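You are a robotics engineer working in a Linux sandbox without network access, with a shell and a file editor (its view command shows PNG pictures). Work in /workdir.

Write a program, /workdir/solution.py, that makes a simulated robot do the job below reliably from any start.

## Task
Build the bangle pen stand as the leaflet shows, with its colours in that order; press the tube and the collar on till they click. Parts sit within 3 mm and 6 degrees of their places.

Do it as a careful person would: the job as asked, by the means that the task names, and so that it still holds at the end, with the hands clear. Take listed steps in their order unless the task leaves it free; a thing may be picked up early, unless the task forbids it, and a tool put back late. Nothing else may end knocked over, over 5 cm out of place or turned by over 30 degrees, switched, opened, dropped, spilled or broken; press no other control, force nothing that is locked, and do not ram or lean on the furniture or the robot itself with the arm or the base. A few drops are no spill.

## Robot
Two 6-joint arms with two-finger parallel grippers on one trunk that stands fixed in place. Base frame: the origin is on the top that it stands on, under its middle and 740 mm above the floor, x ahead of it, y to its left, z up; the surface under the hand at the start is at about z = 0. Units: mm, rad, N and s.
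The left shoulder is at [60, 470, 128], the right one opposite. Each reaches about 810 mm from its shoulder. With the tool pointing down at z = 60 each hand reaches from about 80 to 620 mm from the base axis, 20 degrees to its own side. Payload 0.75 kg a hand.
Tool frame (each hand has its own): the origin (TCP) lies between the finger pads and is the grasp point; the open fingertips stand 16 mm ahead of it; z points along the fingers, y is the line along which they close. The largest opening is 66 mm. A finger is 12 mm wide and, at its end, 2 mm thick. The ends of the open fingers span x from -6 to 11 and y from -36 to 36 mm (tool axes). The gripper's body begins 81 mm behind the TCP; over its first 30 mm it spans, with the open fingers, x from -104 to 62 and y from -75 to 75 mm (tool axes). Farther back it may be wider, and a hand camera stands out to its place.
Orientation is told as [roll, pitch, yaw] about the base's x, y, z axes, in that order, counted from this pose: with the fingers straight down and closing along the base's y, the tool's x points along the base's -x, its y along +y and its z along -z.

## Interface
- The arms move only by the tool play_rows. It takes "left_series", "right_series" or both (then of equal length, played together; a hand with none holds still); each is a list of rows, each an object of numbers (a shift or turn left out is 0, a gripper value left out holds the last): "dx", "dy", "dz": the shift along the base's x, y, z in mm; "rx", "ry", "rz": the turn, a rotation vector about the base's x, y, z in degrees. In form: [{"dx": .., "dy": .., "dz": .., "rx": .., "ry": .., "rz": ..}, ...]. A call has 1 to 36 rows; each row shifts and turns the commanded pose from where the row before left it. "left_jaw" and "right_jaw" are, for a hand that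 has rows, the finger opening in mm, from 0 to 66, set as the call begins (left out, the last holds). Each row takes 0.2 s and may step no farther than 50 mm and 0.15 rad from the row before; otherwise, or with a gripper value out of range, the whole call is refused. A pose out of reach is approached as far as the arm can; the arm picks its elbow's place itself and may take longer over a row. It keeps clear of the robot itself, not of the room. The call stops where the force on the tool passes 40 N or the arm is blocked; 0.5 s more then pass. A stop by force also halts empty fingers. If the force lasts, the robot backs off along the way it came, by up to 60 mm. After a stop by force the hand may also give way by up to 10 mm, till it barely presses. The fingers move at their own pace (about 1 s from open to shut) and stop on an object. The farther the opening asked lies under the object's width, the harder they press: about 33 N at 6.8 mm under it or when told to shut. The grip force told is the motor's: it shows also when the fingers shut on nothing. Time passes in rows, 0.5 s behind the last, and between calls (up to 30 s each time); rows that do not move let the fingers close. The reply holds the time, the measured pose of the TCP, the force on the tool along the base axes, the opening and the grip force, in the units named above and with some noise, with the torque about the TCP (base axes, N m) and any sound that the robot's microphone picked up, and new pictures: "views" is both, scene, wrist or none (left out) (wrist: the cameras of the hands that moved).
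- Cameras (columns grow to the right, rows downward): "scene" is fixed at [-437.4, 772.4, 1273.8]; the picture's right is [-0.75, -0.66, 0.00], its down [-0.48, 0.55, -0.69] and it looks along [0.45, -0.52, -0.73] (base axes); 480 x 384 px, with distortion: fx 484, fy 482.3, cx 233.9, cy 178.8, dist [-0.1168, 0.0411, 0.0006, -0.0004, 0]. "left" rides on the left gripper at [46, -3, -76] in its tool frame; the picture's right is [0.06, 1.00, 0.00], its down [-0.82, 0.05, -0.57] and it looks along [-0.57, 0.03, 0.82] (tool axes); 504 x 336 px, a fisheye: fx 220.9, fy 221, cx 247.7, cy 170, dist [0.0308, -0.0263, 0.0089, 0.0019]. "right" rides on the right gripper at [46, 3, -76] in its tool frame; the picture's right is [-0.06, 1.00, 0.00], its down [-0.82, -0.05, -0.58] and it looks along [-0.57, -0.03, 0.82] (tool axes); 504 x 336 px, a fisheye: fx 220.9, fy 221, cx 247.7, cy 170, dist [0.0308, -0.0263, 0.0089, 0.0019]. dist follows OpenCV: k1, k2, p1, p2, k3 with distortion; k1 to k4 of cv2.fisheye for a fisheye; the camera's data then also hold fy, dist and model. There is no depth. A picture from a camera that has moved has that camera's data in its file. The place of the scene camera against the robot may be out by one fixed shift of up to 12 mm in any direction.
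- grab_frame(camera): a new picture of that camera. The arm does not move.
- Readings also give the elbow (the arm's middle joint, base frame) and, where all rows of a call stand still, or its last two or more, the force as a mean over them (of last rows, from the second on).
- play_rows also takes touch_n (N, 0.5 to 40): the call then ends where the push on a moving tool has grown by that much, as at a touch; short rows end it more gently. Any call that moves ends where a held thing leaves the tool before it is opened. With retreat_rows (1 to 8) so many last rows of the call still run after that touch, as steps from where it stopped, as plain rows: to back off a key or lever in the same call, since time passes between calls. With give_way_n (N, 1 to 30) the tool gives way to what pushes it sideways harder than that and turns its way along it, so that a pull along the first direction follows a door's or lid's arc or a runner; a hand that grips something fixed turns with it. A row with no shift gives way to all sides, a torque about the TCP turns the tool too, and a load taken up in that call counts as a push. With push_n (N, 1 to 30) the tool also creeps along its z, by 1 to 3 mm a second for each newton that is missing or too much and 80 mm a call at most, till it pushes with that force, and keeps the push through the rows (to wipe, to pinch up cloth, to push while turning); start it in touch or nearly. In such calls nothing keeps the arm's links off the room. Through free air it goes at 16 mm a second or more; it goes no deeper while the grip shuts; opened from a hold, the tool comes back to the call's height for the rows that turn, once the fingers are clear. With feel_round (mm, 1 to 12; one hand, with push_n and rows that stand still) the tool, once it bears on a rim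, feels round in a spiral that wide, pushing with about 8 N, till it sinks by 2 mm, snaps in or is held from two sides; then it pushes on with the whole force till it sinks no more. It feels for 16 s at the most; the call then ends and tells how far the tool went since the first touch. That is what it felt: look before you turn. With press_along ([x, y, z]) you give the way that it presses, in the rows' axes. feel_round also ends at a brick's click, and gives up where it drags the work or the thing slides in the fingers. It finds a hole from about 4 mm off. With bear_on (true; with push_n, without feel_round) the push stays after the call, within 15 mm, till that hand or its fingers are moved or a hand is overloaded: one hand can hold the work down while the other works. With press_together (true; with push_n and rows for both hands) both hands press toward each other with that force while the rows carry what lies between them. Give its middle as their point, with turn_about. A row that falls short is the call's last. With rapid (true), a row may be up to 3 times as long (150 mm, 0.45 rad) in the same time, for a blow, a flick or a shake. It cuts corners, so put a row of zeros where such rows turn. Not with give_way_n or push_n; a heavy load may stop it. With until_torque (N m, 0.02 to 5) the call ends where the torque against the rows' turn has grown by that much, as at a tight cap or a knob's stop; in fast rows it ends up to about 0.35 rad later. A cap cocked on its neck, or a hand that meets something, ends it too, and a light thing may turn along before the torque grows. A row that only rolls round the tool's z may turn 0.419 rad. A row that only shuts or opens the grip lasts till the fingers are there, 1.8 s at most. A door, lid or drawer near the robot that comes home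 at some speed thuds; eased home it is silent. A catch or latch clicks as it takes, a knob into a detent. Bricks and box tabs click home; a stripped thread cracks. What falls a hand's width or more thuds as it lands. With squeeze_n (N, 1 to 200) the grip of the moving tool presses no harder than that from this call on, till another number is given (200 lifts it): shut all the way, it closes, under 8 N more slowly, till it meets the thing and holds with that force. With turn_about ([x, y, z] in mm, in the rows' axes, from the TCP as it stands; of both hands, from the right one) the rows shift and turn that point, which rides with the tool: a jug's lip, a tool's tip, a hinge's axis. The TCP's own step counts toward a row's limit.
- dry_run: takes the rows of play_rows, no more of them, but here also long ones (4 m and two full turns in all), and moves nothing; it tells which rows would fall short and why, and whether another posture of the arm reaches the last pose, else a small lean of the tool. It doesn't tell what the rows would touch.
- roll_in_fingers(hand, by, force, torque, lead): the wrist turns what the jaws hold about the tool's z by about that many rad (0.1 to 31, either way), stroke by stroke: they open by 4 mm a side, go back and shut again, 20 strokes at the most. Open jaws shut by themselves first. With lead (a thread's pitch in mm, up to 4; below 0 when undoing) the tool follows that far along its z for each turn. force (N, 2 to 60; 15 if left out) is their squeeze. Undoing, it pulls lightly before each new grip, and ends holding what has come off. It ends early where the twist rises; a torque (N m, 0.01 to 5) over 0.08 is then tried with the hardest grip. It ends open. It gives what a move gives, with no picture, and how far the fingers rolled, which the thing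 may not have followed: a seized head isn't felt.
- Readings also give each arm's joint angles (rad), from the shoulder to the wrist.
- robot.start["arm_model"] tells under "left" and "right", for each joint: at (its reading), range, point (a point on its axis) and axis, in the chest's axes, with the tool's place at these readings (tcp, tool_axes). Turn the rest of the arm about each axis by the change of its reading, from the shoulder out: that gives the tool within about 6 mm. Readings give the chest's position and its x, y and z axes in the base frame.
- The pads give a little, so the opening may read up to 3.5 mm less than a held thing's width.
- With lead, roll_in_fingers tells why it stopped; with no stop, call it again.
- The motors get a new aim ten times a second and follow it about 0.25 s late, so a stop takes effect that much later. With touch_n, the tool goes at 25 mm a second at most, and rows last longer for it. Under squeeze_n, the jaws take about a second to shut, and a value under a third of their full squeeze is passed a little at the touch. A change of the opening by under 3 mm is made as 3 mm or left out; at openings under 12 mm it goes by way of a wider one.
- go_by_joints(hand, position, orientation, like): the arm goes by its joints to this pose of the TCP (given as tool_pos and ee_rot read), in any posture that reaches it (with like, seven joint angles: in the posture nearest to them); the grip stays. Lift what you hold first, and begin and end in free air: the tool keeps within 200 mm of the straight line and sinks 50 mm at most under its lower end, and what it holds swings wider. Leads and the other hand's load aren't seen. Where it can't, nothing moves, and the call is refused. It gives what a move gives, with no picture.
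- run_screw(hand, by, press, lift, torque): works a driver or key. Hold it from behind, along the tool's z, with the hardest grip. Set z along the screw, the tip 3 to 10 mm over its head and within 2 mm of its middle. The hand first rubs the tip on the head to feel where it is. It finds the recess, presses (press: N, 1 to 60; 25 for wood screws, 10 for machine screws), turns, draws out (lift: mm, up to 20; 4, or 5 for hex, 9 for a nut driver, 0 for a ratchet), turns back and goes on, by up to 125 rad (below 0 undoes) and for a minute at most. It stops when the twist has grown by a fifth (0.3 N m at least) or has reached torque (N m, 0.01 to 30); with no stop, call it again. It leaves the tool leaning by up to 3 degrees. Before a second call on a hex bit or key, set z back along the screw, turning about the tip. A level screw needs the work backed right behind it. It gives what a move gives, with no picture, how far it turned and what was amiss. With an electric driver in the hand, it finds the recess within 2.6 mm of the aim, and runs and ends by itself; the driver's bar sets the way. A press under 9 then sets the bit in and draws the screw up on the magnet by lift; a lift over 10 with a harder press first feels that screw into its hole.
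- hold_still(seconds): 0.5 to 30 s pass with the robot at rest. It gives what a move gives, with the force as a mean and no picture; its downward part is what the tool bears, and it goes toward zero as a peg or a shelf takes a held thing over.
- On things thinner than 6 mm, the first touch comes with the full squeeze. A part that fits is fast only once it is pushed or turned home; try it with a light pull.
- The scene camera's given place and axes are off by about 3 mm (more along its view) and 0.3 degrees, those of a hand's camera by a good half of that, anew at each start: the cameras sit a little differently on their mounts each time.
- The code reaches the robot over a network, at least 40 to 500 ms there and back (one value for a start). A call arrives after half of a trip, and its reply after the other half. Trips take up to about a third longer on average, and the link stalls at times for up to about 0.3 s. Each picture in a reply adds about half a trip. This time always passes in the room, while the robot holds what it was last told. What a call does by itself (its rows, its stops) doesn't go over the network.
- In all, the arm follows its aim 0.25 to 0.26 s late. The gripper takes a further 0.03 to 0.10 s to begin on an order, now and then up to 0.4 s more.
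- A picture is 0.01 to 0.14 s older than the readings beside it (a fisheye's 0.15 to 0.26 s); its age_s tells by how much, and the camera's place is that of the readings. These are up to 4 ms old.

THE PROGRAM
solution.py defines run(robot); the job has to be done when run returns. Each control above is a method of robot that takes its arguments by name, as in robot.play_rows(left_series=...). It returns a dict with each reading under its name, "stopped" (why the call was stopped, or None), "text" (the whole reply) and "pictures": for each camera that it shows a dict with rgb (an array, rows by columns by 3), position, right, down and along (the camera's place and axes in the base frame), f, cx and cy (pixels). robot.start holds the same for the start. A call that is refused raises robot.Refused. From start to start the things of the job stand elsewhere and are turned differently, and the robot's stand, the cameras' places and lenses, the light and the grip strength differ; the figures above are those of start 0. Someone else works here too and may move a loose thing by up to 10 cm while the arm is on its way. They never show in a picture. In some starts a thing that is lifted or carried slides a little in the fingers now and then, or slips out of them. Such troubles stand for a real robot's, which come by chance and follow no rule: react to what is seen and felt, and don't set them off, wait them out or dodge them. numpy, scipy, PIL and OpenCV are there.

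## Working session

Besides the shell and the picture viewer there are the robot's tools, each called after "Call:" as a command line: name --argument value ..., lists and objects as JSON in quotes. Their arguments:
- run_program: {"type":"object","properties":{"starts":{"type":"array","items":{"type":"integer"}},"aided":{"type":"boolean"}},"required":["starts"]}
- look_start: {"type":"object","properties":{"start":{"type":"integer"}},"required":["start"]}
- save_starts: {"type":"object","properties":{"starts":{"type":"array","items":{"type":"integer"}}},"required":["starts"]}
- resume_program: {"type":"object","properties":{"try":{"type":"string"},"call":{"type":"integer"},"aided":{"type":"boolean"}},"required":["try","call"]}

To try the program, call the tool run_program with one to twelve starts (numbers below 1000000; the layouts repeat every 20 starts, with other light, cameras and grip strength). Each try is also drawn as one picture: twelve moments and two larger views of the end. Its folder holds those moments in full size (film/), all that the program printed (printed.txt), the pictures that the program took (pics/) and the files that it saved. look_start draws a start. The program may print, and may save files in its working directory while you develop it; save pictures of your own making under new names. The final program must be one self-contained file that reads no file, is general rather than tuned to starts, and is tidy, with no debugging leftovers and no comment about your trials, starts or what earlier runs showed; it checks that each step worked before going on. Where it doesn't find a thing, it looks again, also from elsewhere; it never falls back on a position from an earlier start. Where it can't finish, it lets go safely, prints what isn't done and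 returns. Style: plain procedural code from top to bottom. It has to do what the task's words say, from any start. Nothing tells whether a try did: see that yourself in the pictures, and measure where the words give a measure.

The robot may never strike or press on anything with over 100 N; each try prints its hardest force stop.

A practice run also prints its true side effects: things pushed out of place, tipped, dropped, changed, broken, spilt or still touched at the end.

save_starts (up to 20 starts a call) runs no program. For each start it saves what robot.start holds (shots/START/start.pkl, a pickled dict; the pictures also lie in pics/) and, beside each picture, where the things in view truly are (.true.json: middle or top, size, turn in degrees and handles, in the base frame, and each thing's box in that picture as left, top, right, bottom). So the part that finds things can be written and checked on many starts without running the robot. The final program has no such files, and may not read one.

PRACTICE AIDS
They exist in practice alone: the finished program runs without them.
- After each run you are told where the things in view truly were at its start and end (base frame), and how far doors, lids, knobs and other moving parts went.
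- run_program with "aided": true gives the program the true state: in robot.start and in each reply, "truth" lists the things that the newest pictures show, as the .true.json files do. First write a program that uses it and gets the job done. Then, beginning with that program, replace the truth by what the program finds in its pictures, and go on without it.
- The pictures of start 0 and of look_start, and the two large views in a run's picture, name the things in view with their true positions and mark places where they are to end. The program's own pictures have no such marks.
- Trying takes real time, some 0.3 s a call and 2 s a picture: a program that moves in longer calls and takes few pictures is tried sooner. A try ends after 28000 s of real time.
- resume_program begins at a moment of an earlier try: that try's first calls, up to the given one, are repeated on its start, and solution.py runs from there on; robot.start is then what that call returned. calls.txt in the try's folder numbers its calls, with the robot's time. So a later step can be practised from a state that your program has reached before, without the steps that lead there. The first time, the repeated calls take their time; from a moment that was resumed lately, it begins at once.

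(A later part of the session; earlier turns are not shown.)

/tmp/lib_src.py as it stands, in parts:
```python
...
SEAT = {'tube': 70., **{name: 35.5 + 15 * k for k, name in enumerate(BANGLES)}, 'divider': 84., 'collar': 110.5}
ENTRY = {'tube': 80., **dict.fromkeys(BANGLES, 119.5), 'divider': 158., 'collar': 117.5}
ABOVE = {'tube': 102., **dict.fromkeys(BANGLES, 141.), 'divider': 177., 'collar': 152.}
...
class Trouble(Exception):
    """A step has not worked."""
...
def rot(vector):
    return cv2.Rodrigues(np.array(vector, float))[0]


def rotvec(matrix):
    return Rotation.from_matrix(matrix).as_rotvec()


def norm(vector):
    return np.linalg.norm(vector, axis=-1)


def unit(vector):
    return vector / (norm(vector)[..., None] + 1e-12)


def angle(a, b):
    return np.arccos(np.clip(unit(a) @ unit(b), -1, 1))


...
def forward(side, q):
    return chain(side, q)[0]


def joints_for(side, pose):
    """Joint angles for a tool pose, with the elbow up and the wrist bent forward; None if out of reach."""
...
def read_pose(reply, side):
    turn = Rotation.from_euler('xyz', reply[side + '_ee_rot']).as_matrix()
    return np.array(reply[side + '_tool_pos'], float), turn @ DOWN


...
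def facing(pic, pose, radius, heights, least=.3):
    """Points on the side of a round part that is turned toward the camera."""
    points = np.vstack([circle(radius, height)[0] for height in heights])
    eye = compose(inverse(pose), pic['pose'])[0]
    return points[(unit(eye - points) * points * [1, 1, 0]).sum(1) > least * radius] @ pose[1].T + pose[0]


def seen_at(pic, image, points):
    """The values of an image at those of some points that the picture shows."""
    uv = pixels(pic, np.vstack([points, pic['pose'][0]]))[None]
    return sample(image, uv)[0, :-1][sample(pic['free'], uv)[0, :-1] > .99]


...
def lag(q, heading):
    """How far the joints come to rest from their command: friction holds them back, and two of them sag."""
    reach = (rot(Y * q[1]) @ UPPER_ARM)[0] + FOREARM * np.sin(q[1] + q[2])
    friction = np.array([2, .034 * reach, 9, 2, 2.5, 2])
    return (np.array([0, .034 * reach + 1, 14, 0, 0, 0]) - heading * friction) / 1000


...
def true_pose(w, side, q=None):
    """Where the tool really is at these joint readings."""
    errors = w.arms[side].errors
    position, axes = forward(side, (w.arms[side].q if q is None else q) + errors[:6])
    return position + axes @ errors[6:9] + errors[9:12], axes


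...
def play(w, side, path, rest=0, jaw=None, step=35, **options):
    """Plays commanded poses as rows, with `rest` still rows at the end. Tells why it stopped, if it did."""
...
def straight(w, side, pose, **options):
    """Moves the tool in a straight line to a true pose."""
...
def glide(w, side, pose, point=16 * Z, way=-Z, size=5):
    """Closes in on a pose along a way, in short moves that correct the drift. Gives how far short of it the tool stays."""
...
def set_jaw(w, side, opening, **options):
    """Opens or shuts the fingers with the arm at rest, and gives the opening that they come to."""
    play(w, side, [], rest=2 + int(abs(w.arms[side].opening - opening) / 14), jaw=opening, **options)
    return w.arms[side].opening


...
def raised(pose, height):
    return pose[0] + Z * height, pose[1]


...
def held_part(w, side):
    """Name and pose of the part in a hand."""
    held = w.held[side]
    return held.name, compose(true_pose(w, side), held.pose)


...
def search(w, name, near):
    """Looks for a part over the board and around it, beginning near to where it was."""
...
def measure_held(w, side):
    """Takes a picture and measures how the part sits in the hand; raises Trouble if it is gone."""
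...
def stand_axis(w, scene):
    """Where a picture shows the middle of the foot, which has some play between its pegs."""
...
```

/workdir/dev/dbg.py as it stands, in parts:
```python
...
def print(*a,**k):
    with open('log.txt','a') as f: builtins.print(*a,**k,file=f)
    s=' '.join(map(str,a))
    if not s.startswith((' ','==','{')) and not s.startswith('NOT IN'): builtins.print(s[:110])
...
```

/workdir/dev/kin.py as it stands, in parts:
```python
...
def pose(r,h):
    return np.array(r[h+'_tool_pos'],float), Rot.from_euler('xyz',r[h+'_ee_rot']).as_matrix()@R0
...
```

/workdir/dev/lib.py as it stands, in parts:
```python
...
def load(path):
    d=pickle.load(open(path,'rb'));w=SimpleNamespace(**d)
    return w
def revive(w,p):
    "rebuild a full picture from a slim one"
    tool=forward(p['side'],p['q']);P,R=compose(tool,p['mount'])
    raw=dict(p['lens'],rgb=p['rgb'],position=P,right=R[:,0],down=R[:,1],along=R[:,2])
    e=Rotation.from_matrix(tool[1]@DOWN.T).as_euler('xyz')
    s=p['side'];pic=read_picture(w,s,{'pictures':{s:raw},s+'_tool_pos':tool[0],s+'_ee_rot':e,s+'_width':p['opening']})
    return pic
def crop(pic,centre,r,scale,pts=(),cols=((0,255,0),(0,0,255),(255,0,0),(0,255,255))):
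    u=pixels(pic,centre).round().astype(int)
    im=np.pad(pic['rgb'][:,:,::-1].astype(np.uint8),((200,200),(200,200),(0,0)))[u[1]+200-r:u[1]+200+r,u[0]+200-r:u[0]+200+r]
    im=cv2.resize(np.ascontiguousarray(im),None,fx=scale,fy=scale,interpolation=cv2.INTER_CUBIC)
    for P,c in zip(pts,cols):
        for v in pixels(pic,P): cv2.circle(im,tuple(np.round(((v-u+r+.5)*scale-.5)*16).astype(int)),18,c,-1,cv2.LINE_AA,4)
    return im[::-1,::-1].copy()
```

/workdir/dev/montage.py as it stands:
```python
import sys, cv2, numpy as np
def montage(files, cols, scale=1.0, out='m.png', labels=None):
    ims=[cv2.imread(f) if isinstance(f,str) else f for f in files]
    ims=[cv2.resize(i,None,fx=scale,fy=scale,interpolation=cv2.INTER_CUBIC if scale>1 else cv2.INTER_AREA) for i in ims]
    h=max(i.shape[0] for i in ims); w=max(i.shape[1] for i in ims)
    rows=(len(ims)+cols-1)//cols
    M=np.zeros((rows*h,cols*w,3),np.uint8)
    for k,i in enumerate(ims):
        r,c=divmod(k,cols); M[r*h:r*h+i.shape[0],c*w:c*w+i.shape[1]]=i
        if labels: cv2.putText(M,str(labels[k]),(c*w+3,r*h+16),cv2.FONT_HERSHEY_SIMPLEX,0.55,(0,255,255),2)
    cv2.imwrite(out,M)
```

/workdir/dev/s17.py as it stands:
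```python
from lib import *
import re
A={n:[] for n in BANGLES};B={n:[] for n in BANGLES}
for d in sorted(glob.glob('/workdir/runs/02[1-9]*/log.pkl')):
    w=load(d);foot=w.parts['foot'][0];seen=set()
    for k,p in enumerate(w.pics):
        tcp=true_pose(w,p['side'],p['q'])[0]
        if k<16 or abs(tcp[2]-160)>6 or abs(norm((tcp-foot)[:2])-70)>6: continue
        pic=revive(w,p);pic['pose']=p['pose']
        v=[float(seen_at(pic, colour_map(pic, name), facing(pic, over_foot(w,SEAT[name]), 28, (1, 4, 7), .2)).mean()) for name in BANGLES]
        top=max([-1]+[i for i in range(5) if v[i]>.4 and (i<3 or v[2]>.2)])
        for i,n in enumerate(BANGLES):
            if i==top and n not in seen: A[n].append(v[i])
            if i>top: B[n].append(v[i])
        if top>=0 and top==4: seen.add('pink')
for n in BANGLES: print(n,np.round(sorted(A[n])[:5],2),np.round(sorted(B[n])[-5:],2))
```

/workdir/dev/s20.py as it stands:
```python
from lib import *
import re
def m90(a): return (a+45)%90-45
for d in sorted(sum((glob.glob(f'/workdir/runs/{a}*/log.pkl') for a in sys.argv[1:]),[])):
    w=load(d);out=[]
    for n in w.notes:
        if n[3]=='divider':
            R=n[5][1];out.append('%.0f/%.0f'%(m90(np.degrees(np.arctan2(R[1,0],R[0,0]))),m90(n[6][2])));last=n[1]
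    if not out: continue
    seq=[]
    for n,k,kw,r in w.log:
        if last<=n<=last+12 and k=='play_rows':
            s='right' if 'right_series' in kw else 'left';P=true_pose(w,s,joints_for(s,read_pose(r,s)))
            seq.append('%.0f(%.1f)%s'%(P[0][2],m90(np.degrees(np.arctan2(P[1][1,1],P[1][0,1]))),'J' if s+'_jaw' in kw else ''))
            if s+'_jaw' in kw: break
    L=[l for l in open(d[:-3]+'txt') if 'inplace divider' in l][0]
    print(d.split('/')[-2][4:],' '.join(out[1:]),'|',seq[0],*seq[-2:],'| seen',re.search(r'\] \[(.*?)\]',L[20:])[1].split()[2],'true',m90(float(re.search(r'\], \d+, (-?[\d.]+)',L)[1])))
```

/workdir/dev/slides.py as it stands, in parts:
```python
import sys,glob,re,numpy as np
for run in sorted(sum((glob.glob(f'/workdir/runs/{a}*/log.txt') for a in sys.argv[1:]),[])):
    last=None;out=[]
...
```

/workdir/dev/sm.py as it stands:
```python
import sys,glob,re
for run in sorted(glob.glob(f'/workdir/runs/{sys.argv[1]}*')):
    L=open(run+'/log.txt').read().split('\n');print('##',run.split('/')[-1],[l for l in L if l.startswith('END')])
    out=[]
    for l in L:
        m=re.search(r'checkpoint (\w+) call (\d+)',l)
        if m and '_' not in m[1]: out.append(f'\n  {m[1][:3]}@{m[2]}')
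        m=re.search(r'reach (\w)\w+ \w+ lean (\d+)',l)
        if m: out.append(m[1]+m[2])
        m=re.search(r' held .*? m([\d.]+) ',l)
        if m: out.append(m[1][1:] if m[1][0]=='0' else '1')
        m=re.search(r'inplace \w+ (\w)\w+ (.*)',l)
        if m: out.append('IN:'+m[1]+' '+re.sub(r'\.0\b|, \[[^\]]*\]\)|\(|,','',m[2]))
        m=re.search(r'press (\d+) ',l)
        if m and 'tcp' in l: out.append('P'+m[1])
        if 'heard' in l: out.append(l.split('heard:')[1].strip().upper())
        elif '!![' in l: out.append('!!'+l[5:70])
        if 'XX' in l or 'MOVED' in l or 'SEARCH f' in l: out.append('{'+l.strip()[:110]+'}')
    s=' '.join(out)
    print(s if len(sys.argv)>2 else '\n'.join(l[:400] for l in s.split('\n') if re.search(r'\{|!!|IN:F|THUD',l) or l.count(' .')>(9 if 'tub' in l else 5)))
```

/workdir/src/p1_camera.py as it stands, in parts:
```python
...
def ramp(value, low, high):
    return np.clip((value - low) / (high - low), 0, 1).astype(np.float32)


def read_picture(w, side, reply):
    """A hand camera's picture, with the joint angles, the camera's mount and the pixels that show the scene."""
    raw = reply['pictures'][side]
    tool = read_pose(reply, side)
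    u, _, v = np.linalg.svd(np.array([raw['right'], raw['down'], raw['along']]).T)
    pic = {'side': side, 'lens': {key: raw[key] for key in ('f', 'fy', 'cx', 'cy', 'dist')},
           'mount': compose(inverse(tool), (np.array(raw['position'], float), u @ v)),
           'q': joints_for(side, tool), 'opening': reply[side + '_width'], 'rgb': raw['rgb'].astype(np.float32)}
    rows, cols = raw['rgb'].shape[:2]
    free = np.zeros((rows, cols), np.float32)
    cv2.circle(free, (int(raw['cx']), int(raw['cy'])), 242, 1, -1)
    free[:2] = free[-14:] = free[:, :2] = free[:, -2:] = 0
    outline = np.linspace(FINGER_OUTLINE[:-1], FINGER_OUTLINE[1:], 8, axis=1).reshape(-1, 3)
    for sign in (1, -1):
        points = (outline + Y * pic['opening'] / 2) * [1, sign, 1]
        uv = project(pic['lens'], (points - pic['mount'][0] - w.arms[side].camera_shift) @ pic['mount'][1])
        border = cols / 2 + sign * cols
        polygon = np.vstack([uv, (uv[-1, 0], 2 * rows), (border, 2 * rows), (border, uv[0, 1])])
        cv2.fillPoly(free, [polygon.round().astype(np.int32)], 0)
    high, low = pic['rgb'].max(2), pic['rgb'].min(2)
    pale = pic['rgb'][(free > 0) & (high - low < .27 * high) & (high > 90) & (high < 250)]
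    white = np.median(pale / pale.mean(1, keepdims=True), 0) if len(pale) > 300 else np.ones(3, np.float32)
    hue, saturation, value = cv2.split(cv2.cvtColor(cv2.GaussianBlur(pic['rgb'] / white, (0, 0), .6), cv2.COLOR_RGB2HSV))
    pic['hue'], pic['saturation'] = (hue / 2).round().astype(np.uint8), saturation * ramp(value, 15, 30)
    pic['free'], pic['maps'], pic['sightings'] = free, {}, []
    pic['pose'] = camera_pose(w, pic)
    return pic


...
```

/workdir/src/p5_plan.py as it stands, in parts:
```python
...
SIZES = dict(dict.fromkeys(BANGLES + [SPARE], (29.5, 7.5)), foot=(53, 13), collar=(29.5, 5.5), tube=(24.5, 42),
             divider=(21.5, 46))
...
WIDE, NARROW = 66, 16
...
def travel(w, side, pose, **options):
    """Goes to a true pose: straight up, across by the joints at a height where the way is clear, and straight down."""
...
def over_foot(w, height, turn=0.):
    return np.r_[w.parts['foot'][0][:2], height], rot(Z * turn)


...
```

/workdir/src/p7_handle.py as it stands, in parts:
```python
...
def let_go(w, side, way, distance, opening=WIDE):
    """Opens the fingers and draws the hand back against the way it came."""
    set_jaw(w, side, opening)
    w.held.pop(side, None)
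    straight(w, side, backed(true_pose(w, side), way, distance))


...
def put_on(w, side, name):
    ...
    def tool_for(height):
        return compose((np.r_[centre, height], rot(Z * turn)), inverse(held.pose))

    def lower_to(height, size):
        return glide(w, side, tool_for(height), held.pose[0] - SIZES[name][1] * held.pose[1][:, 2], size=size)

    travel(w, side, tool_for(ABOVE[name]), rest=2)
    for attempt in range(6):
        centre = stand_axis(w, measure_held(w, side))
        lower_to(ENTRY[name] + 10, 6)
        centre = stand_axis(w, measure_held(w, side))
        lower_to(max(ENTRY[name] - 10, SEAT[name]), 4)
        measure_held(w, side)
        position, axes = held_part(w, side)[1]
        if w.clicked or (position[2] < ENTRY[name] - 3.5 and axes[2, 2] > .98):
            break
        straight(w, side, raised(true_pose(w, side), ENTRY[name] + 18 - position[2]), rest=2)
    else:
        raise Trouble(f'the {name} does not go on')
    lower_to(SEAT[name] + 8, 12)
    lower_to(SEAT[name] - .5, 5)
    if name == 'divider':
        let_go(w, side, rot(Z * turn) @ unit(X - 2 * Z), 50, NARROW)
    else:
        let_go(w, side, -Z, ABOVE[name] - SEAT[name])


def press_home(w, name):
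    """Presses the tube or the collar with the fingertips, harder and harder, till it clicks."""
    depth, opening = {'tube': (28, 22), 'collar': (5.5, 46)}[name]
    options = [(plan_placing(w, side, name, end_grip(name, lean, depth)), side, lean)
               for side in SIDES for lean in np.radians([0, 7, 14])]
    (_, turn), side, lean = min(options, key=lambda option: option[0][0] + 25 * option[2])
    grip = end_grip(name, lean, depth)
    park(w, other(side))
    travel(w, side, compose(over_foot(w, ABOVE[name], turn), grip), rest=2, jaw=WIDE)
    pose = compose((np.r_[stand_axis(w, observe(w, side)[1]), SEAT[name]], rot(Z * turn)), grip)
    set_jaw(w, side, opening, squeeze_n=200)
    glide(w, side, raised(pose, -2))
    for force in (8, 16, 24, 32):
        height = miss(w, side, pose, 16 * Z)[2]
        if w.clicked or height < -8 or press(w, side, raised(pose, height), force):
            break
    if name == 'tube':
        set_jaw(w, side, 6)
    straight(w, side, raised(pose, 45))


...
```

Call:
run_program --starts '[122,123,124,125,126,127]' --aided true

```text
start 122: the program ran to its end; ended at 650 s after 347 calls; force stops 0; side effects: none; picture: runs/027_start122/film.png
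truly, at the start (base frame, mm): red silk bangle middle [303.0, 260.0, 20.0], turned -90.0 degrees; yellow silk bangle middle [174.0, -63.0, 8.0], turned -102.0 degrees; green silk bangle middle [333.0, -53.0, 20.0], turned -89.0 degrees; blue silk bangle middle [184.0, 223.0, 15.0], turned -54.0 degrees; pink silk bangle middle [223.0, -250.0, 15.0], turned -45.0 degrees; card divider middle [408.0, 10.0, 58.0], turned -97.0 degrees; card tube middle [460.0, 120.0, 37.0], turned -162.0 degrees; pearl collar middle [330.0, -155.0, 18.0], turned 13.0 degrees; round foot middle [303.0, 40.0, 25.0], turned -90.0 degrees; cream work board middle [343.0, 40.0, 10.0], turned -90.0 degrees; purple silk bangle middle [413.0, 240.0, 20.0], turned -90.0 degrees; pen stand leaflet middle [614.0, 4.0, 133.0], turned -89.0 degrees
truly, at the end (base frame, mm): red silk bangle middle [303.0, 43.0, 36.0], turned -112.0 degrees; yellow silk bangle middle [302.0, 43.0, 51.0], turned -138.0 degrees; green silk bangle middle [303.0, 43.0, 66.0], turned -100.0 degrees; blue silk bangle middle [303.0, 43.0, 81.0], turned -32.0 degrees; pink silk bangle middle [303.0, 42.0, 96.0], turned 111.0 degrees; card divider middle [303.0, 43.0, 84.0], turned -94.0 degrees; card tube middle [303.0, 42.0, 70.0], turned 163.0 degrees; pearl collar middle [303.0, 42.0, 110.0], turned 23.0 degrees; purple silk bangle middle [413.0, 240.0, 20.0], turned -90.0 degrees; round foot middle [303.0, 42.0, 25.0], turned -91.0 degrees; cream work board middle [343.0, 40.0, 10.0], turned -90.0 degrees; thin bangle middle [258.0, 720.0, 18.0], turned -90.0 degrees; bangle rest middle [258.0, 720.0, 8.0], turned -90.0 degrees
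END calls 347 t 650.0 built 9 MB 300 cpu 40

start 123: the program ran to its end; ended at 600 s after 340 calls; force stops 0; side effects: none; picture: runs/027_start123/film.png
truly, at the start (base frame, mm): red silk bangle middle [303.0, 160.0, 20.0], turned -90.0 degrees; yellow silk bangle middle [170.0, -228.0, 8.0], turned 139.0 degrees; green silk bangle middle [353.0, -205.0, 20.0], turned -90.0 degrees; blue silk bangle middle [218.0, 84.0, 20.0], turned 16.0 degrees; pink silk bangle middle [175.0, -28.0, 14.0], turned -40.0 degrees; card divider middle [444.0, -39.0, 58.0], turned -100.0 degrees; card tube middle [373.0, 37.0, 37.0], turned 170.0 degrees; pearl collar middle [463.0, -237.0, 18.0], turned 116.0 degrees; round foot middle [303.0, -60.0, 25.0], turned -90.0 degrees; cream work board middle [343.0, -60.0, 10.0], turned -90.0 degrees; pen stand leaflet middle [620.0, -163.0, 133.0], turned -92.0 degrees; purple silk bangle middle [413.0, 140.0, 20.0], turned -90.0 degrees
truly, at the end (base frame, mm): red silk bangle middle [303.0, -63.0, 36.0], turned -100.0 degrees; yellow silk bangle middle [302.0, -62.0, 51.0], turned 168.0 degrees; green silk bangle middle [303.0, -61.0, 66.0], turned -68.0 degrees; blue silk bangle middle [303.0, -62.0, 81.0], turned 5.0 degrees; pink silk bangle middle [303.0, -62.0, 96.0], turned -63.0 degrees; card divider middle [303.0, -62.0, 84.0], turned -95.0 degrees; card tube middle [303.0, -62.0, 70.0], turned -115.0 degrees; pearl collar middle [303.0, -62.0, 110.0], turned 26.0 degrees; purple silk bangle middle [413.0, 140.0, 20.0], turned -90.0 degrees; thin bangle middle [258.0, 620.0, 18.0], turned -90.0 degrees; thin bangle middle [356.0, 620.0, 18.0], turned -90.0 degrees; bangle rest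 middle [258.0, 620.0, 8.0], turned -90.0 degrees; round foot middle [303.0, -62.0, 25.0], turned -91.0 degrees; thin bangle middle [160.0, 620.0, 18.0], turned -90.0 degrees; cream work board middle [343.0, -60.0, 10.0], turned -90.0 degrees; pen stand leaflet middle [620.0, -163.0, 133.0], turned -92.0 degrees
END calls 340 t 599.6 built 9 MB 301 cpu 46

start 124: the program ran to its end; ended at 698 s after 364 calls; force stops 0; side effects: none; picture: runs/027_start124/film.png
truly, at the start (base frame, mm): red silk bangle middle [313.0, 126.0, 20.0], turned 4.0 degrees; yellow silk bangle middle [90.0, 80.0, 16.0], turned 171.0 degrees; green silk bangle middle [277.0, -62.0, 20.0], turned -154.0 degrees; blue silk bangle middle [116.0, -81.0, 20.0], turned 24.0 degrees; pink silk bangle middle [123.0, -244.0, 16.0], turned -70.0 degrees; card divider middle [376.0, -86.0, 58.0], turned 179.0 degrees; card tube middle [214.0, 182.0, 37.0], turned -118.0 degrees; pearl collar middle [232.0, -183.0, 18.0], turned -164.0 degrees; purple silk bangle middle [313.0, 240.0, 20.0], turned -90.0 degrees; pen stand leaflet middle [523.0, 21.0, 133.0], turned -87.0 degrees; cream work board middle [243.0, 40.0, 10.0], turned -90.0 degrees; round foot middle [203.0, 40.0, 25.0], turned -90.0 degrees
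truly, at the end (base frame, mm): red silk bangle middle [203.0, 41.0, 36.0], turned -15.0 degrees; yellow silk bangle middle [203.0, 41.0, 51.0], turned 61.0 degrees; green silk bangle middle [203.0, 42.0, 66.0], turned -97.0 degrees; blue silk bangle middle [203.0, 42.0, 81.0], turned 25.0 degrees; pink silk bangle middle [203.0, 41.0, 96.0], turned 11.0 degrees; card divider middle [202.0, 43.0, 84.0], turned -180.0 degrees; card tube middle [203.0, 42.0, 70.0], turned 69.0 degrees; pearl collar middle [203.0, 42.0, 110.0], turned -143.0 degrees; purple silk bangle middle [313.0, 240.0, 20.0], turned -90.0 degrees; round foot middle [203.0, 42.0, 25.0], turned -90.0 degrees; cream work board middle [243.0, 40.0, 10.0], turned -90.0 degrees; pen stand leaflet middle [523.0, 21.0, 133.0], turned -87.0 degrees
green: the right arm was stopped: stopped in row 6 (right hand): the held thing left the tool; the commanded p
END calls 364 t 697.9 built 9 MB 301 cpu 45

start 125: the program ran to its end; ended at 646 s after 338 calls; force stops 0; side effects: none; picture: runs/027_start125/film.png
truly, at the start (base frame, mm): red silk bangle middle [252.0, 158.0, 20.0], turned -15.0 degrees; yellow silk bangle middle [131.0, -29.0, 14.0], turned 29.0 degrees; green silk bangle middle [275.0, -136.0, 20.0], turned -109.0 degrees; blue silk bangle middle [154.0, 136.0, 20.0], turned 10.0 degrees; pink silk bangle middle [125.0, -172.0, 14.0], turned -100.0 degrees; card divider middle [430.0, 161.0, 58.0], turned 177.0 degrees; card tube middle [414.0, -12.0, 37.0], turned -160.0 degrees; pearl collar middle [403.0, -179.0, 18.0], turned 35.0 degrees; round foot middle [253.0, -10.0, 25.0], turned -90.0 degrees; cream work board middle [293.0, -10.0, 10.0],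 turned -90.0 degrees; purple silk bangle middle [363.0, 190.0, 20.0], turned -90.0 degrees; pen stand leaflet middle [573.0, -105.0, 133.0], turned -89.0 degrees
truly, at the end (base frame, mm): red silk bangle middle [253.0, -10.0, 36.0], turned -23.0 degrees; yellow silk bangle middle [254.0, -9.0, 51.0], turned -43.0 degrees; green silk bangle middle [254.0, -9.0, 66.0], turned -78.0 degrees; blue silk bangle middle [254.0, -9.0, 81.0], turned 12.0 degrees; pink silk bangle middle [254.0, -9.0, 96.0], turned -130.0 degrees; card divider middle [253.0, -8.0, 84.0], turned 88.0 degrees; card tube middle [253.0, -9.0, 70.0], turned 28.0 degrees; pearl collar middle [253.0, -9.0, 110.0], turned 35.0 degrees; purple silk bangle middle [363.0, 190.0, 20.0], turned -90.0 degrees; thin bangle middle [306.0, 670.0, 18.0], turned -90.0 degrees; bangle rest middle [208.0, 670.0, 8.0], turned -90.0 degrees; pen stand leaflet middle [573.0, -105.0, 133.0], turned -89.0 degrees; round foot middle [253.0, -9.0, 25.0], turned -89.0 degrees; cream work board middle [293.0, -10.0, 10.0], turned -90.0 degrees
END calls 338 t 646.1 built 9 MB 300 cpu 49

start 126: the program ran to its end; ended at 635 s after 336 calls; force stops 0; side effects: none; picture: runs/027_start126/film.png
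truly, at the start (base frame, mm): red silk bangle middle [423.0, 139.0, 20.0], turned 129.0 degrees; yellow silk bangle middle [231.0, 161.0, 20.0], turned -13.0 degrees; green silk bangle middle [353.0, -105.0, 20.0], turned -90.0 degrees; blue silk bangle middle [173.0, -151.0, 13.0], turned -25.0 degrees; pink silk bangle middle [194.0, 26.0, 17.0], turned -38.0 degrees; card divider middle [447.0, -68.0, 58.0], turned 87.0 degrees; card tube middle [468.0, 30.0, 37.0], turned 150.0 degrees; pearl collar middle [461.0, -154.0, 18.0], turned 104.0 degrees; round foot middle [303.0, 40.0, 25.0], turned -90.0 degrees; cream work board middle [343.0, 40.0, 10.0], turned -90.0 degrees; purple silk bangle middle [413.0, 240.0, 20.0], turned -90.0 degrees; pen stand leaflet middle [630.0, 42.0, 133.0], turned -89.0 degrees
truly, at the end (base frame, mm): red silk bangle middle [304.0, 41.0, 36.0], turned 108.0 degrees; yellow silk bangle middle [305.0, 42.0, 51.0], turned -33.0 degrees; green silk bangle middle [304.0, 42.0, 66.0], turned -82.0 degrees; blue silk bangle middle [304.0, 42.0, 81.0], turned -46.0 degrees; pink silk bangle middle [304.0, 42.0, 96.0], turned -7.0 degrees; card divider middle [304.0, 42.0, 84.0], turned 91.0 degrees; card tube middle [304.0, 41.0, 70.0], turned 158.0 degrees; pearl collar middle [304.0, 41.0, 110.0], turned 123.0 degrees; purple silk bangle middle [413.0, 240.0, 20.0], turned -90.0 degrees; round foot middle [304.0, 41.0, 25.0], turned -91.0 degrees; cream work board middle [343.0, 40.0, 10.0], turned -90.0 degrees
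END calls 336 t 634.6 built 9 MB 300 cpu 43

start 127: the program ran to its end; ended at 708 s after 342 calls; force stops 0; side effects: none; picture: runs/027_start127/film.png
truly, at the start (base frame, mm): red silk bangle middle [323.0, 149.0, 20.0], turned -14.0 degrees; yellow silk bangle middle [230.0, -181.0, 20.0], turned -172.0 degrees; green silk bangle middle [467.0, -191.0, 20.0], turned -74.0 degrees; blue silk bangle middle [208.0, 63.0, 20.0], turned -132.0 degrees; pink silk bangle middle [211.0, -295.0, 20.0], turned -28.0 degrees; card divider middle [403.0, -94.0, 58.0], turned 2.0 degrees; card tube middle [420.0, 7.0, 37.0], turned -172.0 degrees; pearl collar middle [456.0, -284.0, 18.0], turned 97.0 degrees; purple silk bangle middle [413.0, 140.0, 20.0], turned -90.0 degrees; round foot middle [303.0, -60.0, 25.0], turned -90.0 degrees; cream work board middle [343.0, -60.0, 10.0], turned -90.0 degrees; pen stand leaflet middle [614.0, -142.0, 133.0], turned -90.0 degrees
truly, at the end (base frame, mm): red silk bangle middle [303.0, -58.0, 36.0], turned -35.0 degrees; yellow silk bangle middle [303.0, -57.0, 51.0], turned 164.0 degrees; green silk bangle middle [303.0, -58.0, 66.0], turned 175.0 degrees; blue silk bangle middle [302.0, -58.0, 81.0], turned -142.0 degrees; pink silk bangle middle [302.0, -58.0, 96.0], turned -19.0 degrees; card divider middle [303.0, -58.0, 84.0], turned -8.0 degrees; card tube middle [303.0, -58.0, 70.0], turned -13.0 degrees; pearl collar middle [303.0, -58.0, 110.0], turned 27.0 degrees; purple silk bangle middle [413.0, 140.0, 20.0], turned -90.0 degrees; thin bangle middle [258.0, 620.0, 18.0], turned -90.0 degrees; thin bangle middle [356.0, 620.0, 18.0], turned -90.0 degrees; bangle rest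 middle [258.0, 620.0, 8.0], turned -90.0 degrees; thin bangle middle [160.0, 620.0, 18.0], turned -90.0 degrees; round foot middle [303.0, -58.0, 25.0], turned -89.0 degrees; cream work board middle [343.0, -60.0, 10.0], turned -90.0 degrees; pen stand leaflet middle [614.0, -142.0, 133.0], turned -90.0 degrees
END calls 342 t 708.0 built 9 MB 301 cpu 43
```

```bash
cd /workdir/dev && python3 s20.py 027 && python3 sm.py 027 && sed -n '/put_divider/,/inplace/p' ../runs/027_start127/log.txt | cut -c1-220; python3 - <<'E'
from lib import *
w=load('../runs/027_start127/log.pkl')
last=[n[1] for n in w.notes if n[3]=='divider'][-1];foot=w.parts['foot'][0]
for n,k,kw,r in w.log:
    if last<=n<=last+13 and k=='play_rows':
        s='right' if 'right_series' in kw else 'left';P=true_pose(w,s,joints_for(s,read_pose(r,s)))
        print(n,len(kw[s+'_series']),P[0]+16*P[1][:,2]-foot*[1,1,0],P[1][:,1]*57.3,r[s+'_wrist_force'],r[s+'_width'],[(t['centre'],t['yaw']) for t in r.get('truth',[]) if 'divider' in t['name']])
E
```

```text
start122 1/1 0/1 1/1 | 193(1.3) 129(1.0) 128(1.2)J | seen -3.7 true -4.0
start123 0/0 1/0 1/0 | 198(0.2) 133(-0.0) 133(-0.1) | seen -11.7 true -7.0
start124 0/1 0/0 0/1 | 196(1.3) 133(1.1) 133(1.0) | seen -4.3 true 1.0
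start125 -0/-1 -0/-1 -1/-1 | 200(-0.5) 135(-0.2) 135(-0.2)J | seen 2.8 true -2.0
start126 -0/1 0/1 1/1 | 196(0.4) 130(0.3) 130(0.3)J | seen -4.2 true 1.0
start127 3/3 3/3 2/3 | 198(3.3) 134(2.1) 132(2.9)J | seen -10.6 true -8.0
## 027_start122 ['END calls 347 t 650.0 built 9 MB 300 cpu 40']

## 027_start123 ['END calls 340 t 599.6 built 9 MB 301 cpu 46']

## 027_start124 ['END calls 364 t 697.9 built 9 MB 301 cpu 45']
  gre@152 r0 !![164] stopped in row 6 (right hand): the held thing left the tool {XX measure_held the green is not in the hand} IN:F 0.00 [278 -62 20] 0 -157 [203 40 25] 0 -90 IN:F 0.00 [278 -62 20] 0 -157 [203 40 25] 0 -90 r0 .78 .64 .68 .54 IN:T 0.95 [203 41 66] 0 -97 [203 40 25] 0 -90 
## 027_start125 ['END calls 338 t 646.1 built 9 MB 300 cpu 49']
  gre@148 r0 {MOVED purple [365.5 192.7  19.6] [366.4 196.6  16.2] ([363.0, 190.0, 20.0], 0, -90.0, [12.0, 27.0])} {SEARCH found 154 [ 205.  -178.7   18.1] ax[ 0.  -0.  57.3] ([202.0, -181.0, 20.0], 0, -106.0, [12.0, 27.0])} r0 .78 .83 .77 .63 IN:T 0.99 [254 -10 66] 0 -78 [254 -10 25] 0 -90 
  pin@221 r0 .82 .60 .65 .49 IN:F 0.02 [255 -9 96] 0 -131 [254 -9 25] 0 -89 IN:T 0.98 [255 -9 96] 0 -131 [254 -9 25] 0 -89 
## 027_start126 ['END calls 336 t 634.6 built 9 MB 300 cpu 43']

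## 027_start127 ['END calls 342 t 708.0 built 9 MB 301 cpu 43']

== checkpoint put_divider call 266 t 565.2
  [269] held r divider [-12.8   0.6  50.3] ax[ -2.2  -0.1 -57.3] m0.88 v0.52 | rel [ -0.4  -1.5 173.4] ax[-0.2  3.2 57.2] w 0.8 ([302.0, -62.0, 174.0], 3, 3.0, [127.0, 221.0])
   axis [0.  1.3]
   [273] glide -2.0 [ 0.3 -0.4 -2. ]
  [274] held r divider [-12.5   0.4  49.6] ax[ -2.   -0.2 -57.3] m0.92 v0.53 | rel [  0.3   2.5 166.7] ax[-0.4  2.2 57.3] w 0.8 ([303.0, -58.0, 167.0], 2, 3.0, [120.0, 214.0])
   axis [-0.5  1.7]
   [279] glide -0.0 [-0.9 -0.7 -0. ]
  [280] held r divider [-12.8   0.3  49.4] ax[ -2.4   0.3 -57.2] m0.82 v0.53 | rel [ -1.5   3.  148.2] ax[-0.9  2.6 57.2] w 0.8 ([301.0, -57.0, 148.0], 3, 3.0, [101.0, 195.0])
   [285] glide 0.3 [ 0.4 -0.4  0.3]
   [291] glide 0.9 [ 2.  -0.2  0.9]
   axis [-0.1  2.3]
  [295] inplace divider True [ 0.8  2.7 83.3] [  0.8   0.2 -10.6] m0.84 v0.96 ([303.0, -59.0, 84.0], 0, -8.0, [38.0, 130.0]) ([303.0, -58.0, 25.0], 0, -89.0, [12.0, 38.0])
280 1 [ -0.76  -9.74 181.61] [-57.21  -3.26  -0.46] [6.4, 12.3, 3.3] 0.8 [([301.0, -57.0, 148.0], 3.0)]
281 10 [  0.49  -8.73 172.1 ] [-57.21  -3.21  -0.68] [0.6, -0.4, 4.3] 0.8 [([303.0, -57.0, 139.0], 3.0)]
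282 2 [  0.15  -9.36 160.3 ] [-57.2   -3.3   -0.58] [5.3, 8.8, 3.0] 0.8 [([302.0, -57.0, 127.0], 3.0)]
283 10 [  0.01  -9.3  146.76] [-57.21  -3.15  -0.8 ] [-0.2, -2.3, 1.9] 0.8 [([302.0, -57.0, 113.0], 2.0)]
284 5 [ -0.58  -9.52 136.27] [-57.21  -3.14  -0.81] [1.6, 0.6, 5.0] 0.8 [([302.0, -57.0, 103.0], 2.0)]
285 5 [ -0.54  -9.45 125.57] [-57.21  -3.03  -0.82] [0.8, 0.0, 4.5] 0.8 [([302.0, -57.0, 92.0], 2.0)]
286 3 [ -0.74  -8.99 120.68] [-57.22  -2.87  -0.76] [1.2, 0.6, 3.9] 0.8 [([302.0, -57.0, 87.0], 2.0)]
287 2 [ -0.07  -9.18 118.36] [-57.22  -2.78  -0.99] [3.1, 1.3, 12.0] 0.8 [([302.0, -57.0, 85.0], 2.0)]
288 4 [  0.3   -9.82 117.77] [-57.23  -2.57  -1.21] [6.2, 6.9, 5.8] 0.8 [([302.0, -57.0, 84.0], 2.0)]
289 1 [  0.2   -9.82 117.77] [-57.23  -2.51  -1.21] [6.4, 6.9, 7.1] 0.8 [([302.0, -57.0, 84.0], 2.0)]
290 1 [  0.04  -9.91 117.65] [-57.24  -2.27  -1.37] [7.4, 7.1, 7.1] 0.8 [([302.0, -57.0, 84.0], 2.0)]
291 1 [ -0.01 -10.07 117.55] [-57.24  -2.13  -1.54] [7.6, 8.3, 6.9] 0.8 [([302.0, -57.0, 84.0], 2.0)]
292 3 [ -7.91  -7.07 115.84] [-57.21  -2.86  -1.47] [2.7, 3.8, 2.5] 16.0 [([302.0, -57.0, 85.0], 1.0)]
293 5 [ -7.99 -26.56 160.26] [-57.18  -3.22  -1.78] [0.8, 1.2, -5.2] 15.8 [([303.0, -59.0, 84.0], -8.0)]
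```

```bash
cd /workdir/dev && cat > s21.py <<'E'
from lib import *
import re
for d in sorted(sum((glob.glob(f'/workdir/runs/{a}*/log.txt') for a in sys.argv[1:]),[])):
    L=open(d).read().split('\n')
    if not any(l.startswith('END') for l in L): continue
    out=[];tl=[];ax=None;put=0
    for l in L:
        if 'checkpoint put_' in l: put=1
        m=re.search(r'held \w (\w+) .*rel \[.*?\] ax\[(.*?)\].*\], (\d+), ',l)
        if m and put:
            put+=1
            if put==3: tl.append('%.0f/%s'%(np.hypot(*map(float,m[2].split()[:2])),m[3]));put=0
        m=re.search(r'axis \[(.*)\]',l)
        if m: ax=np.array(m[1].split(),float)
        m=re.search(r'inplace (\w+) True.*\(\[([-\d.]+), ([-\d.]+), 25',l)
        if m:
            x,y=float(m[2]),float(m[3]);out.append('%d,%d(%.0f,%.0f)'%((x-3+25)%50-25,(y+10+25)%50-25,*ax))
    print(d.split('/')[-2][9:],' '.join(out).replace('-0','0'),'| tilt',*tl)
E
python3 s21.py 022 023 024 027; sed -n '/checkpoint divider/,/put_divider/p' ../runs/027_start127/log.txt | cut -c1-220 | tail -4
```

```text
113 0,1(0,0) 0,0(0,0) 0,1(0,0) 0,1(0,1) 0,1(0,1) 1,0(1,0) 1,0(1,0) 1,1(0,0) | tilt 1/2 1/1 1/1 1/1 1/0 1/1 0/1 1/1
116 0,0(0,0) 0,0(0,1) 0,1(0,1) 0,0(0,0) 0,0(0,1) 0,1(0,0) 0,1(0,1) 0,2(0,2) | tilt 0/0 1/1 3/2 1/0 1/1 0/0 1/1 2/1
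118 0,0(0,0) 0,0(0,0) 0,0(0,0) 0,0(0,0) 0,0(0,0) 0,0(0,0) 0,1(1,2) 0,1(1,1) | tilt 1/1 1/1 1/0 0/0 1/1 1/1 2/1 1/1
120 0,0(0,0) 0,0(0,0) 0,0(0,0) 0,0(0,0) 0,0(0,0) 0,0(0,0) 0,0(0,0) 0,0(0,1) | tilt 1/1 1/0 2/1 1/0 0/0 1/1 1/1 0/0
121 0,0(0,0) 0,0(-1,0) -1,0(-1,0) -1,0(-1,0) -1,0(-1,0) -1,-1(0,-1) -1,-1(-1,-1) -1,-1(0,-1) | tilt 0/0 0/0 1/1 1/1 0/0 1/0 0/1 1/1
134 0,0(0,0) 0,0(0,0) 0,0(0,0) 1,-1(1,0) 1,-1(1,-1) 1,-1(1,-1) 1,-1(1,-1) 1,-1(1,-1) | tilt 1/1 1/1 2/1 1/1 5/5 1/1 1/1 2/2
135 0,0(0,0) 0,0(0,0) 0,0(0,0) 0,0(0,0) 0,0(0,0) | tilt 0/0 0/1 0/0 0/0 2/0
137 0,0(0,0) 0,-1(0,-1) 0,-1(0,-1) 0,-1(0,-1) 0,0(0,0) 0,0(0,0) 0,2(0,2) 0,2(0,2) | tilt 0/0 1/1 1/0 0/1 1/0 1/1 0/0 2/2
139 0,1(0,0) 0,1(1,1) 0,1(0,1) 0,2(0,2) 0,2(1,2) 0,2(0,2) 0,2(0,2) 0,2(0,2) | tilt 1/1 1/1 2/1 1/1 1/0 1/0 1/0 1/1
122 0,0(0,0) 0,0(0,0) 0,0(-1,0) 0,0(0,1) 0,0(0,0) 0,0(0,1) 0,2(0,2) 0,2(0,2) | tilt 1/1 0/0 1/0 1/1 1/1 1/1 0/1 1/1
123 0,0(0,0) 0,-1(0,-1) 0,-1(1,0) 1,0(1,0) 1,0(1,0) 1,0(1,0) 0,-2(0,-2) 0,-2(0,-2) | tilt 3/3 1/1 1/1 1/0 1/0 3/3 1/1 1/1
124 0,0(0,0) 0,1(0,0) 0,0(0,0) 0,0(0,0) 0,0(0,1) 0,1(0,0) 0,1(0,1) 0,1(0,1) | tilt 1/1 0/0 0/1 1/0 1/1 6/3 1/1 2/1
125 0,0(0,0) 0,0(0,0) 0,0(0,0) 1,0(1,0) 1,1(0,0) 1,1(1,1) 1,1(1,1) 1,2(1,2) | tilt 2/2 0/0 1/1 1/1 5/5 1/1 0/2 2/2
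126 0,0(0,0) 1,0(1,0) 1,0(1,0) 1,0(2,0) 1,0(2,0) 1,0(2,0) 1,1(0,0) 1,2(1,2) | tilt 1/1 1/1 0/1 1/1 1/1 1/1 1/2 1/1
127 0,0(0,0) -1,1(-1,0) 0,1(0,2) 0,1(0,2) 0,1(0,2) 0,1(0,2) 0,2(0,2) 0,2(0,2) | tilt 1/1 1/0 4/3 1/1 1/0 1/0 2/2 3/2
   [263] glide -0.9 [-0.6  0.3 -0.9]
   closed [264] tcp [ 402.4 -104.5  105.2] lag [-1.8 -1.7 -6.5] F [-2.3, -0.5, 2.3] w 0.8 33.1
  [266] held r divider [-12.7   0.1  46. ] ax[  0.7   0.1 -57.3] m0.73 v0.52 | rel [100.9 -33.1 112.1] ax[-0.8 -1.3 57.3] w 0.8 ([404.0, -93.0, 111.0], 1, 0.0, [65.0, 158.0])
== checkpoint put_divider call 266 t 565.2
```

```bash
cd /workdir/dev && cat > s22.py <<'E'
from lib import *
ims=[]
for d,name in (('027_start125','pink'),('024_start139','pink'),('023_start121','yellow')):
    w=load(f'../runs/{d}/log.pkl');import re
    n=int(re.search(r'\[(\d+)\] inplace '+name,open(f'../runs/{d}/log.txt').read())[1])
    P=[p for p in w.pics if p.get('n')==n]
    if not P: P=[p for p in w.pics[16:] if abs(true_pose(w,p['side'],p['q'])[0][2]-160)<6 and abs(norm((true_pose(w,p['side'],p['q'])[0]-w.parts['foot'][0])[:2])-70)<6][2:]
    p=P[0];pic=revive(w,p);pic['pose']=p['pose'];seat=over_foot(w,SEAT[name])
    pts=facing(pic, seat, 28, (1, 4, 7), .2)
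    print(d,np.median(seen_at(pic,pic['rgb'],pts),0),np.percentile(seen_at(pic,pic['hue'].astype(np.float32),pts)*2,[10,50,90]),np.percentile(seen_at(pic,pic['saturation'],pts),[10,50,90]))
    ims.append(crop(pic,seat[0]-30*Z,70,4))
cv2.imwrite('../m.png',np.hstack(ims))
E
python3 s22.py
```

```text
027_start125 [254.63 193.86 223.26] [264.56 274.37 302.08] [0.23 0.24 0.28]
024_start139 [254.32 161.22 208.88] [299.01 311.06 321.29] [0.29 0.33 0.37]
023_start121 [243.53 186.56  82.49] [42.   45.97 56.24] [0.42 0.56 0.79]
```

View /workdir/m.png

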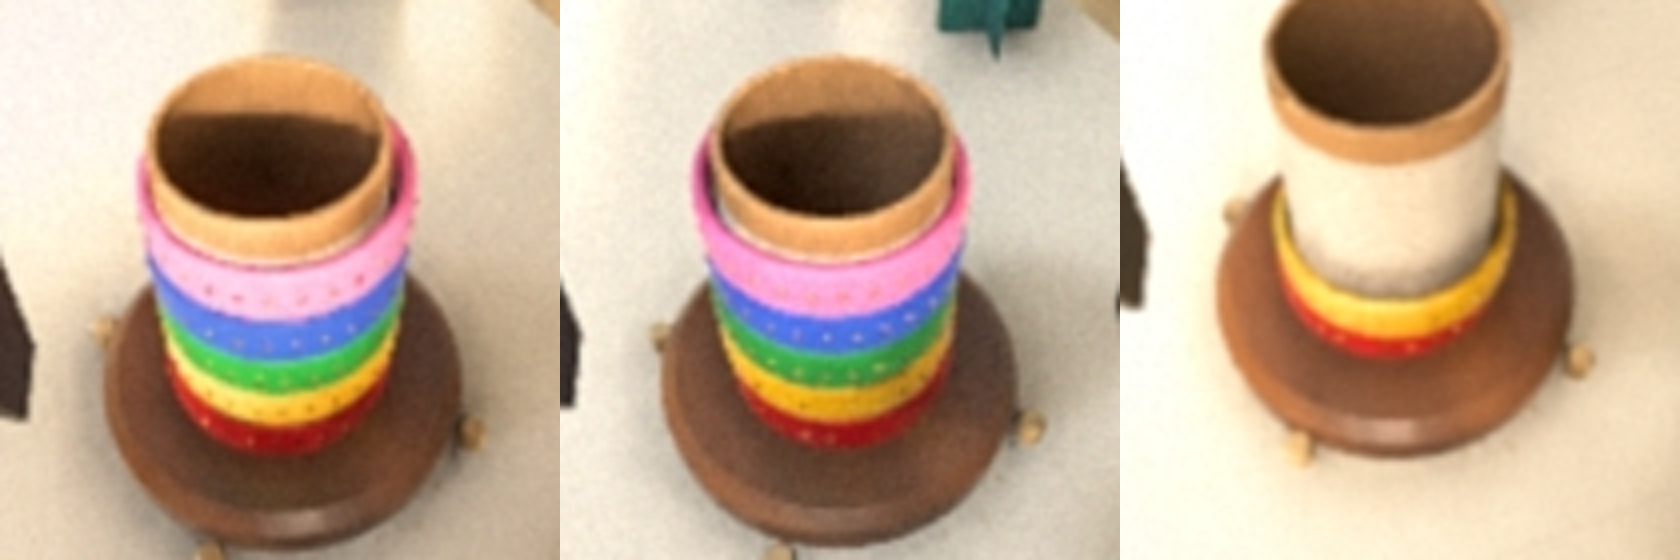

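```bash
cd /workdir && python3 - <<'E'
def sub(p,a,b):
    s=open(p).read();assert s.count(a)==1,(p,a,s.count(a));open(p,'w').write(s.replace(a,b))
sub('src/p1_camera.py',"""    hue, saturation, value = cv2.split(cv2.cvtColor(cv2.GaussianBlur(pic['rgb'] / white, (0, 0), .6), cv2.COLOR_RGB2HSV))
""","""    smooth = cv2.GaussianBlur(pic['rgb'], (0, 0), .6)
    unclipped = smooth * (1 + .25 * ramp(smooth, 248, 255) * ramp(smooth[..., 1:2], 230, 210))
    hue, saturation, value = cv2.split(cv2.cvtColor(unclipped / white, cv2.COLOR_RGB2HSV))
""")
sub('src/p7_handle.py','''    """Opens the fingers and draws the hand back against the way it came."""
    set_jaw(w, side, opening)
''','''    """Takes the strain off the arm, opens the fingers and draws the hand back against the way it came."""
    arm = w.arms[side]
    play(w, side, [forward(side, arm.q - lag(arm.q, 0) - arm.offset)], step=3)
    set_jaw(w, side, opening)
''')
s=open('src/p7_handle.py').read()
a=s.index("    def lower_to(height, size):");b=s.index("def press_home")
s=s[:a]+'''    def lower_to(height, size):
        glide(w, side, tool_for(height), held.pose[0] - SIZES[name][1] * held.pose[1][:, 2], size=size)

    travel(w, side, tool_for(ABOVE[name]), rest=2)
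    for attempt in range(8):
        centre = stand_axis(w, measure_held(w, side))
        if norm(rotvec(tool_for(0)[1] @ true_pose(w, side)[1].T)) > .025:
            straight(w, side, tool_for(ENTRY[name] + 17), rest=2)
        lower_to(ENTRY[name] + 10, 6)
        centre = stand_axis(w, measure_held(w, side))
        if angle(held_part(w, side)[1][1][:, 2], Z) > .05 and attempt < 2:
            continue
        lower_to(max(ENTRY[name] - 10, SEAT[name]), 4)
        measure_held(w, side)
        position, axes = held_part(w, side)[1]
        if w.clicked or (position[2] < ENTRY[name] - 3.5 and axes[2, 2] > .98):
            break
        straight(w, side, raised(true_pose(w, side), ENTRY[name] + 18 - position[2]), rest=2)
    else:
        raise Trouble(f'the {name} does not go on')
    centre = w.parts['foot'][0][:2]
    glide(w, side, tool_for(SEAT[name] + 8), size=12)
    glide(w, side, tool_for(SEAT[name] - .5))
    if name == 'divider':
        let_go(w, side, rot(Z * turn) @ unit(X - 3 * Z), 50, NARROW)
    else:
        let_go(w, side, -Z, ABOVE[name] - SEAT[name])


'''+s[b:]
open('src/p7_handle.py','w').write(s)
E
cd dev; python3 s22.py; sed -i 's/02\[1-9\]/02[3-9]/' s17.py; python3 s17.py; cat s1.py | head -30
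```

```text
027_start125 [254.63 193.86 223.26] [304.57 314.93 323.8 ] [0.25 0.29 0.38]
024_start139 [254.32 161.22 208.88] [323.21 329.19 333.82] [0.4  0.44 0.48]
023_start121 [243.53 186.56  82.49] [39.79 44.   53.7 ] [0.43 0.58 0.81]
red [0.95 0.96 0.96 0.97 0.98] [0.   0.   0.   0.01 0.02]
yellow [0.49 0.87 0.92 0.93 0.95] [0.   0.   0.   0.2  0.26]
green [0.77 0.88 0.89 0.89 0.91] [0.   0.   0.   0.12 0.13]
blue [0.93 0.96 0.96 0.98 0.98] [0.21 0.23 0.23 0.24 0.25]
pink [0.88 0.94 0.96 0.96 0.97] [0.   0.07 0.38 0.91 0.97]
from lib import *
def survey_world(run):
    L=pickle.load(open(run+'/log.pkl','rb'));st=L[0][1]
    w=SimpleNamespace(arms={s:new_arm(s,st) for s in SIDES},pics=[],marks=[],parts={},mark_of={},stand=None)
    T=truth_of(st['truth'])
    w.pics=[read_picture(w,s,st) for s in SIDES]+[read_picture(w,h,r) for h,r in L[1:]]
    for s in SIDES: calibrate_camera(w,s)
    w.pics=[read_picture(w,s,st) for s in SIDES]+[read_picture(w,h,r) for h,r in L[1:]]
    return w,T
def one(run):
    cv2.setNumThreads(1)
    t0=time.time();w,T=survey_world(run)
    first_calibration(w);t1=time.time()-t0
    F={n:find(w,w.pics,n) for n in('tube','divider')}
    ns=[n for n in w.parts if n in ROUND_PARTS and T[n]['tilt']==0]
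    A=np.array([w.parts[n][0][:2] for n in ns]);B=np.array([true_pos(T[n])[:2] for n in ns]);a,b=A-A.mean(0),B-B.mean(0)
    th=np.arctan2((a[:,0]*b[:,1]-a[:,1]*b[:,0]).sum(),(a*b).sum());Q=rot(Z*th)
    s=f'{run[-3:]} t{t1:.0f}+{time.time()-t0-t1:.0f} yaw{np.degrees(th):.1f} off{(A.mean(0)-B.mean(0)).round()} '
    for n in ROUND_PARTS+['tube','divider']:
        if n not in w.parts: s+=' NO '+n;continue
        e=Q@(w.parts[n][0]-np.r_[A.mean(0),0])+np.r_[B.mean(0),0]-true_pos(T[n]);tl=np.degrees(angle(w.parts[n][1][:,2],Z))
        s+=f' {n[:3]} {norm(e[:2]):.1f},{e[2]:.1f}'+(f'({tl:.0f}/{T[n]["tilt"]})' if n in ROUND_PARTS and tl+T[n]['tilt']>1 else '')
    s+=' n%d '%sum(len(p['sightings']) for p in w.pics)+' '.join('%.2f'%f.match for f in F.values() if f)
    for p in w.pics: p['maps']={};p.pop('plan',0)
    pickle.dump((w,T),open('/tmp/w_'+run[-3:]+'.pkl','wb'))
    return s
if __name__=='__main__':
    from multiprocessing import Pool
    for s in Pool(2).imap(one,sorted(glob.glob('../runs/00[67]*'))[int(sys.argv[1]):int(sys.argv[2])]): print(s)
```

```bash
cd /workdir/dev && python3 s1.py 0 13 | grep -c "NO " ; cd ..; cat src/p*.py dev/dbg.py > solution.py && python3 -c "import solution"
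```

```text
0
```

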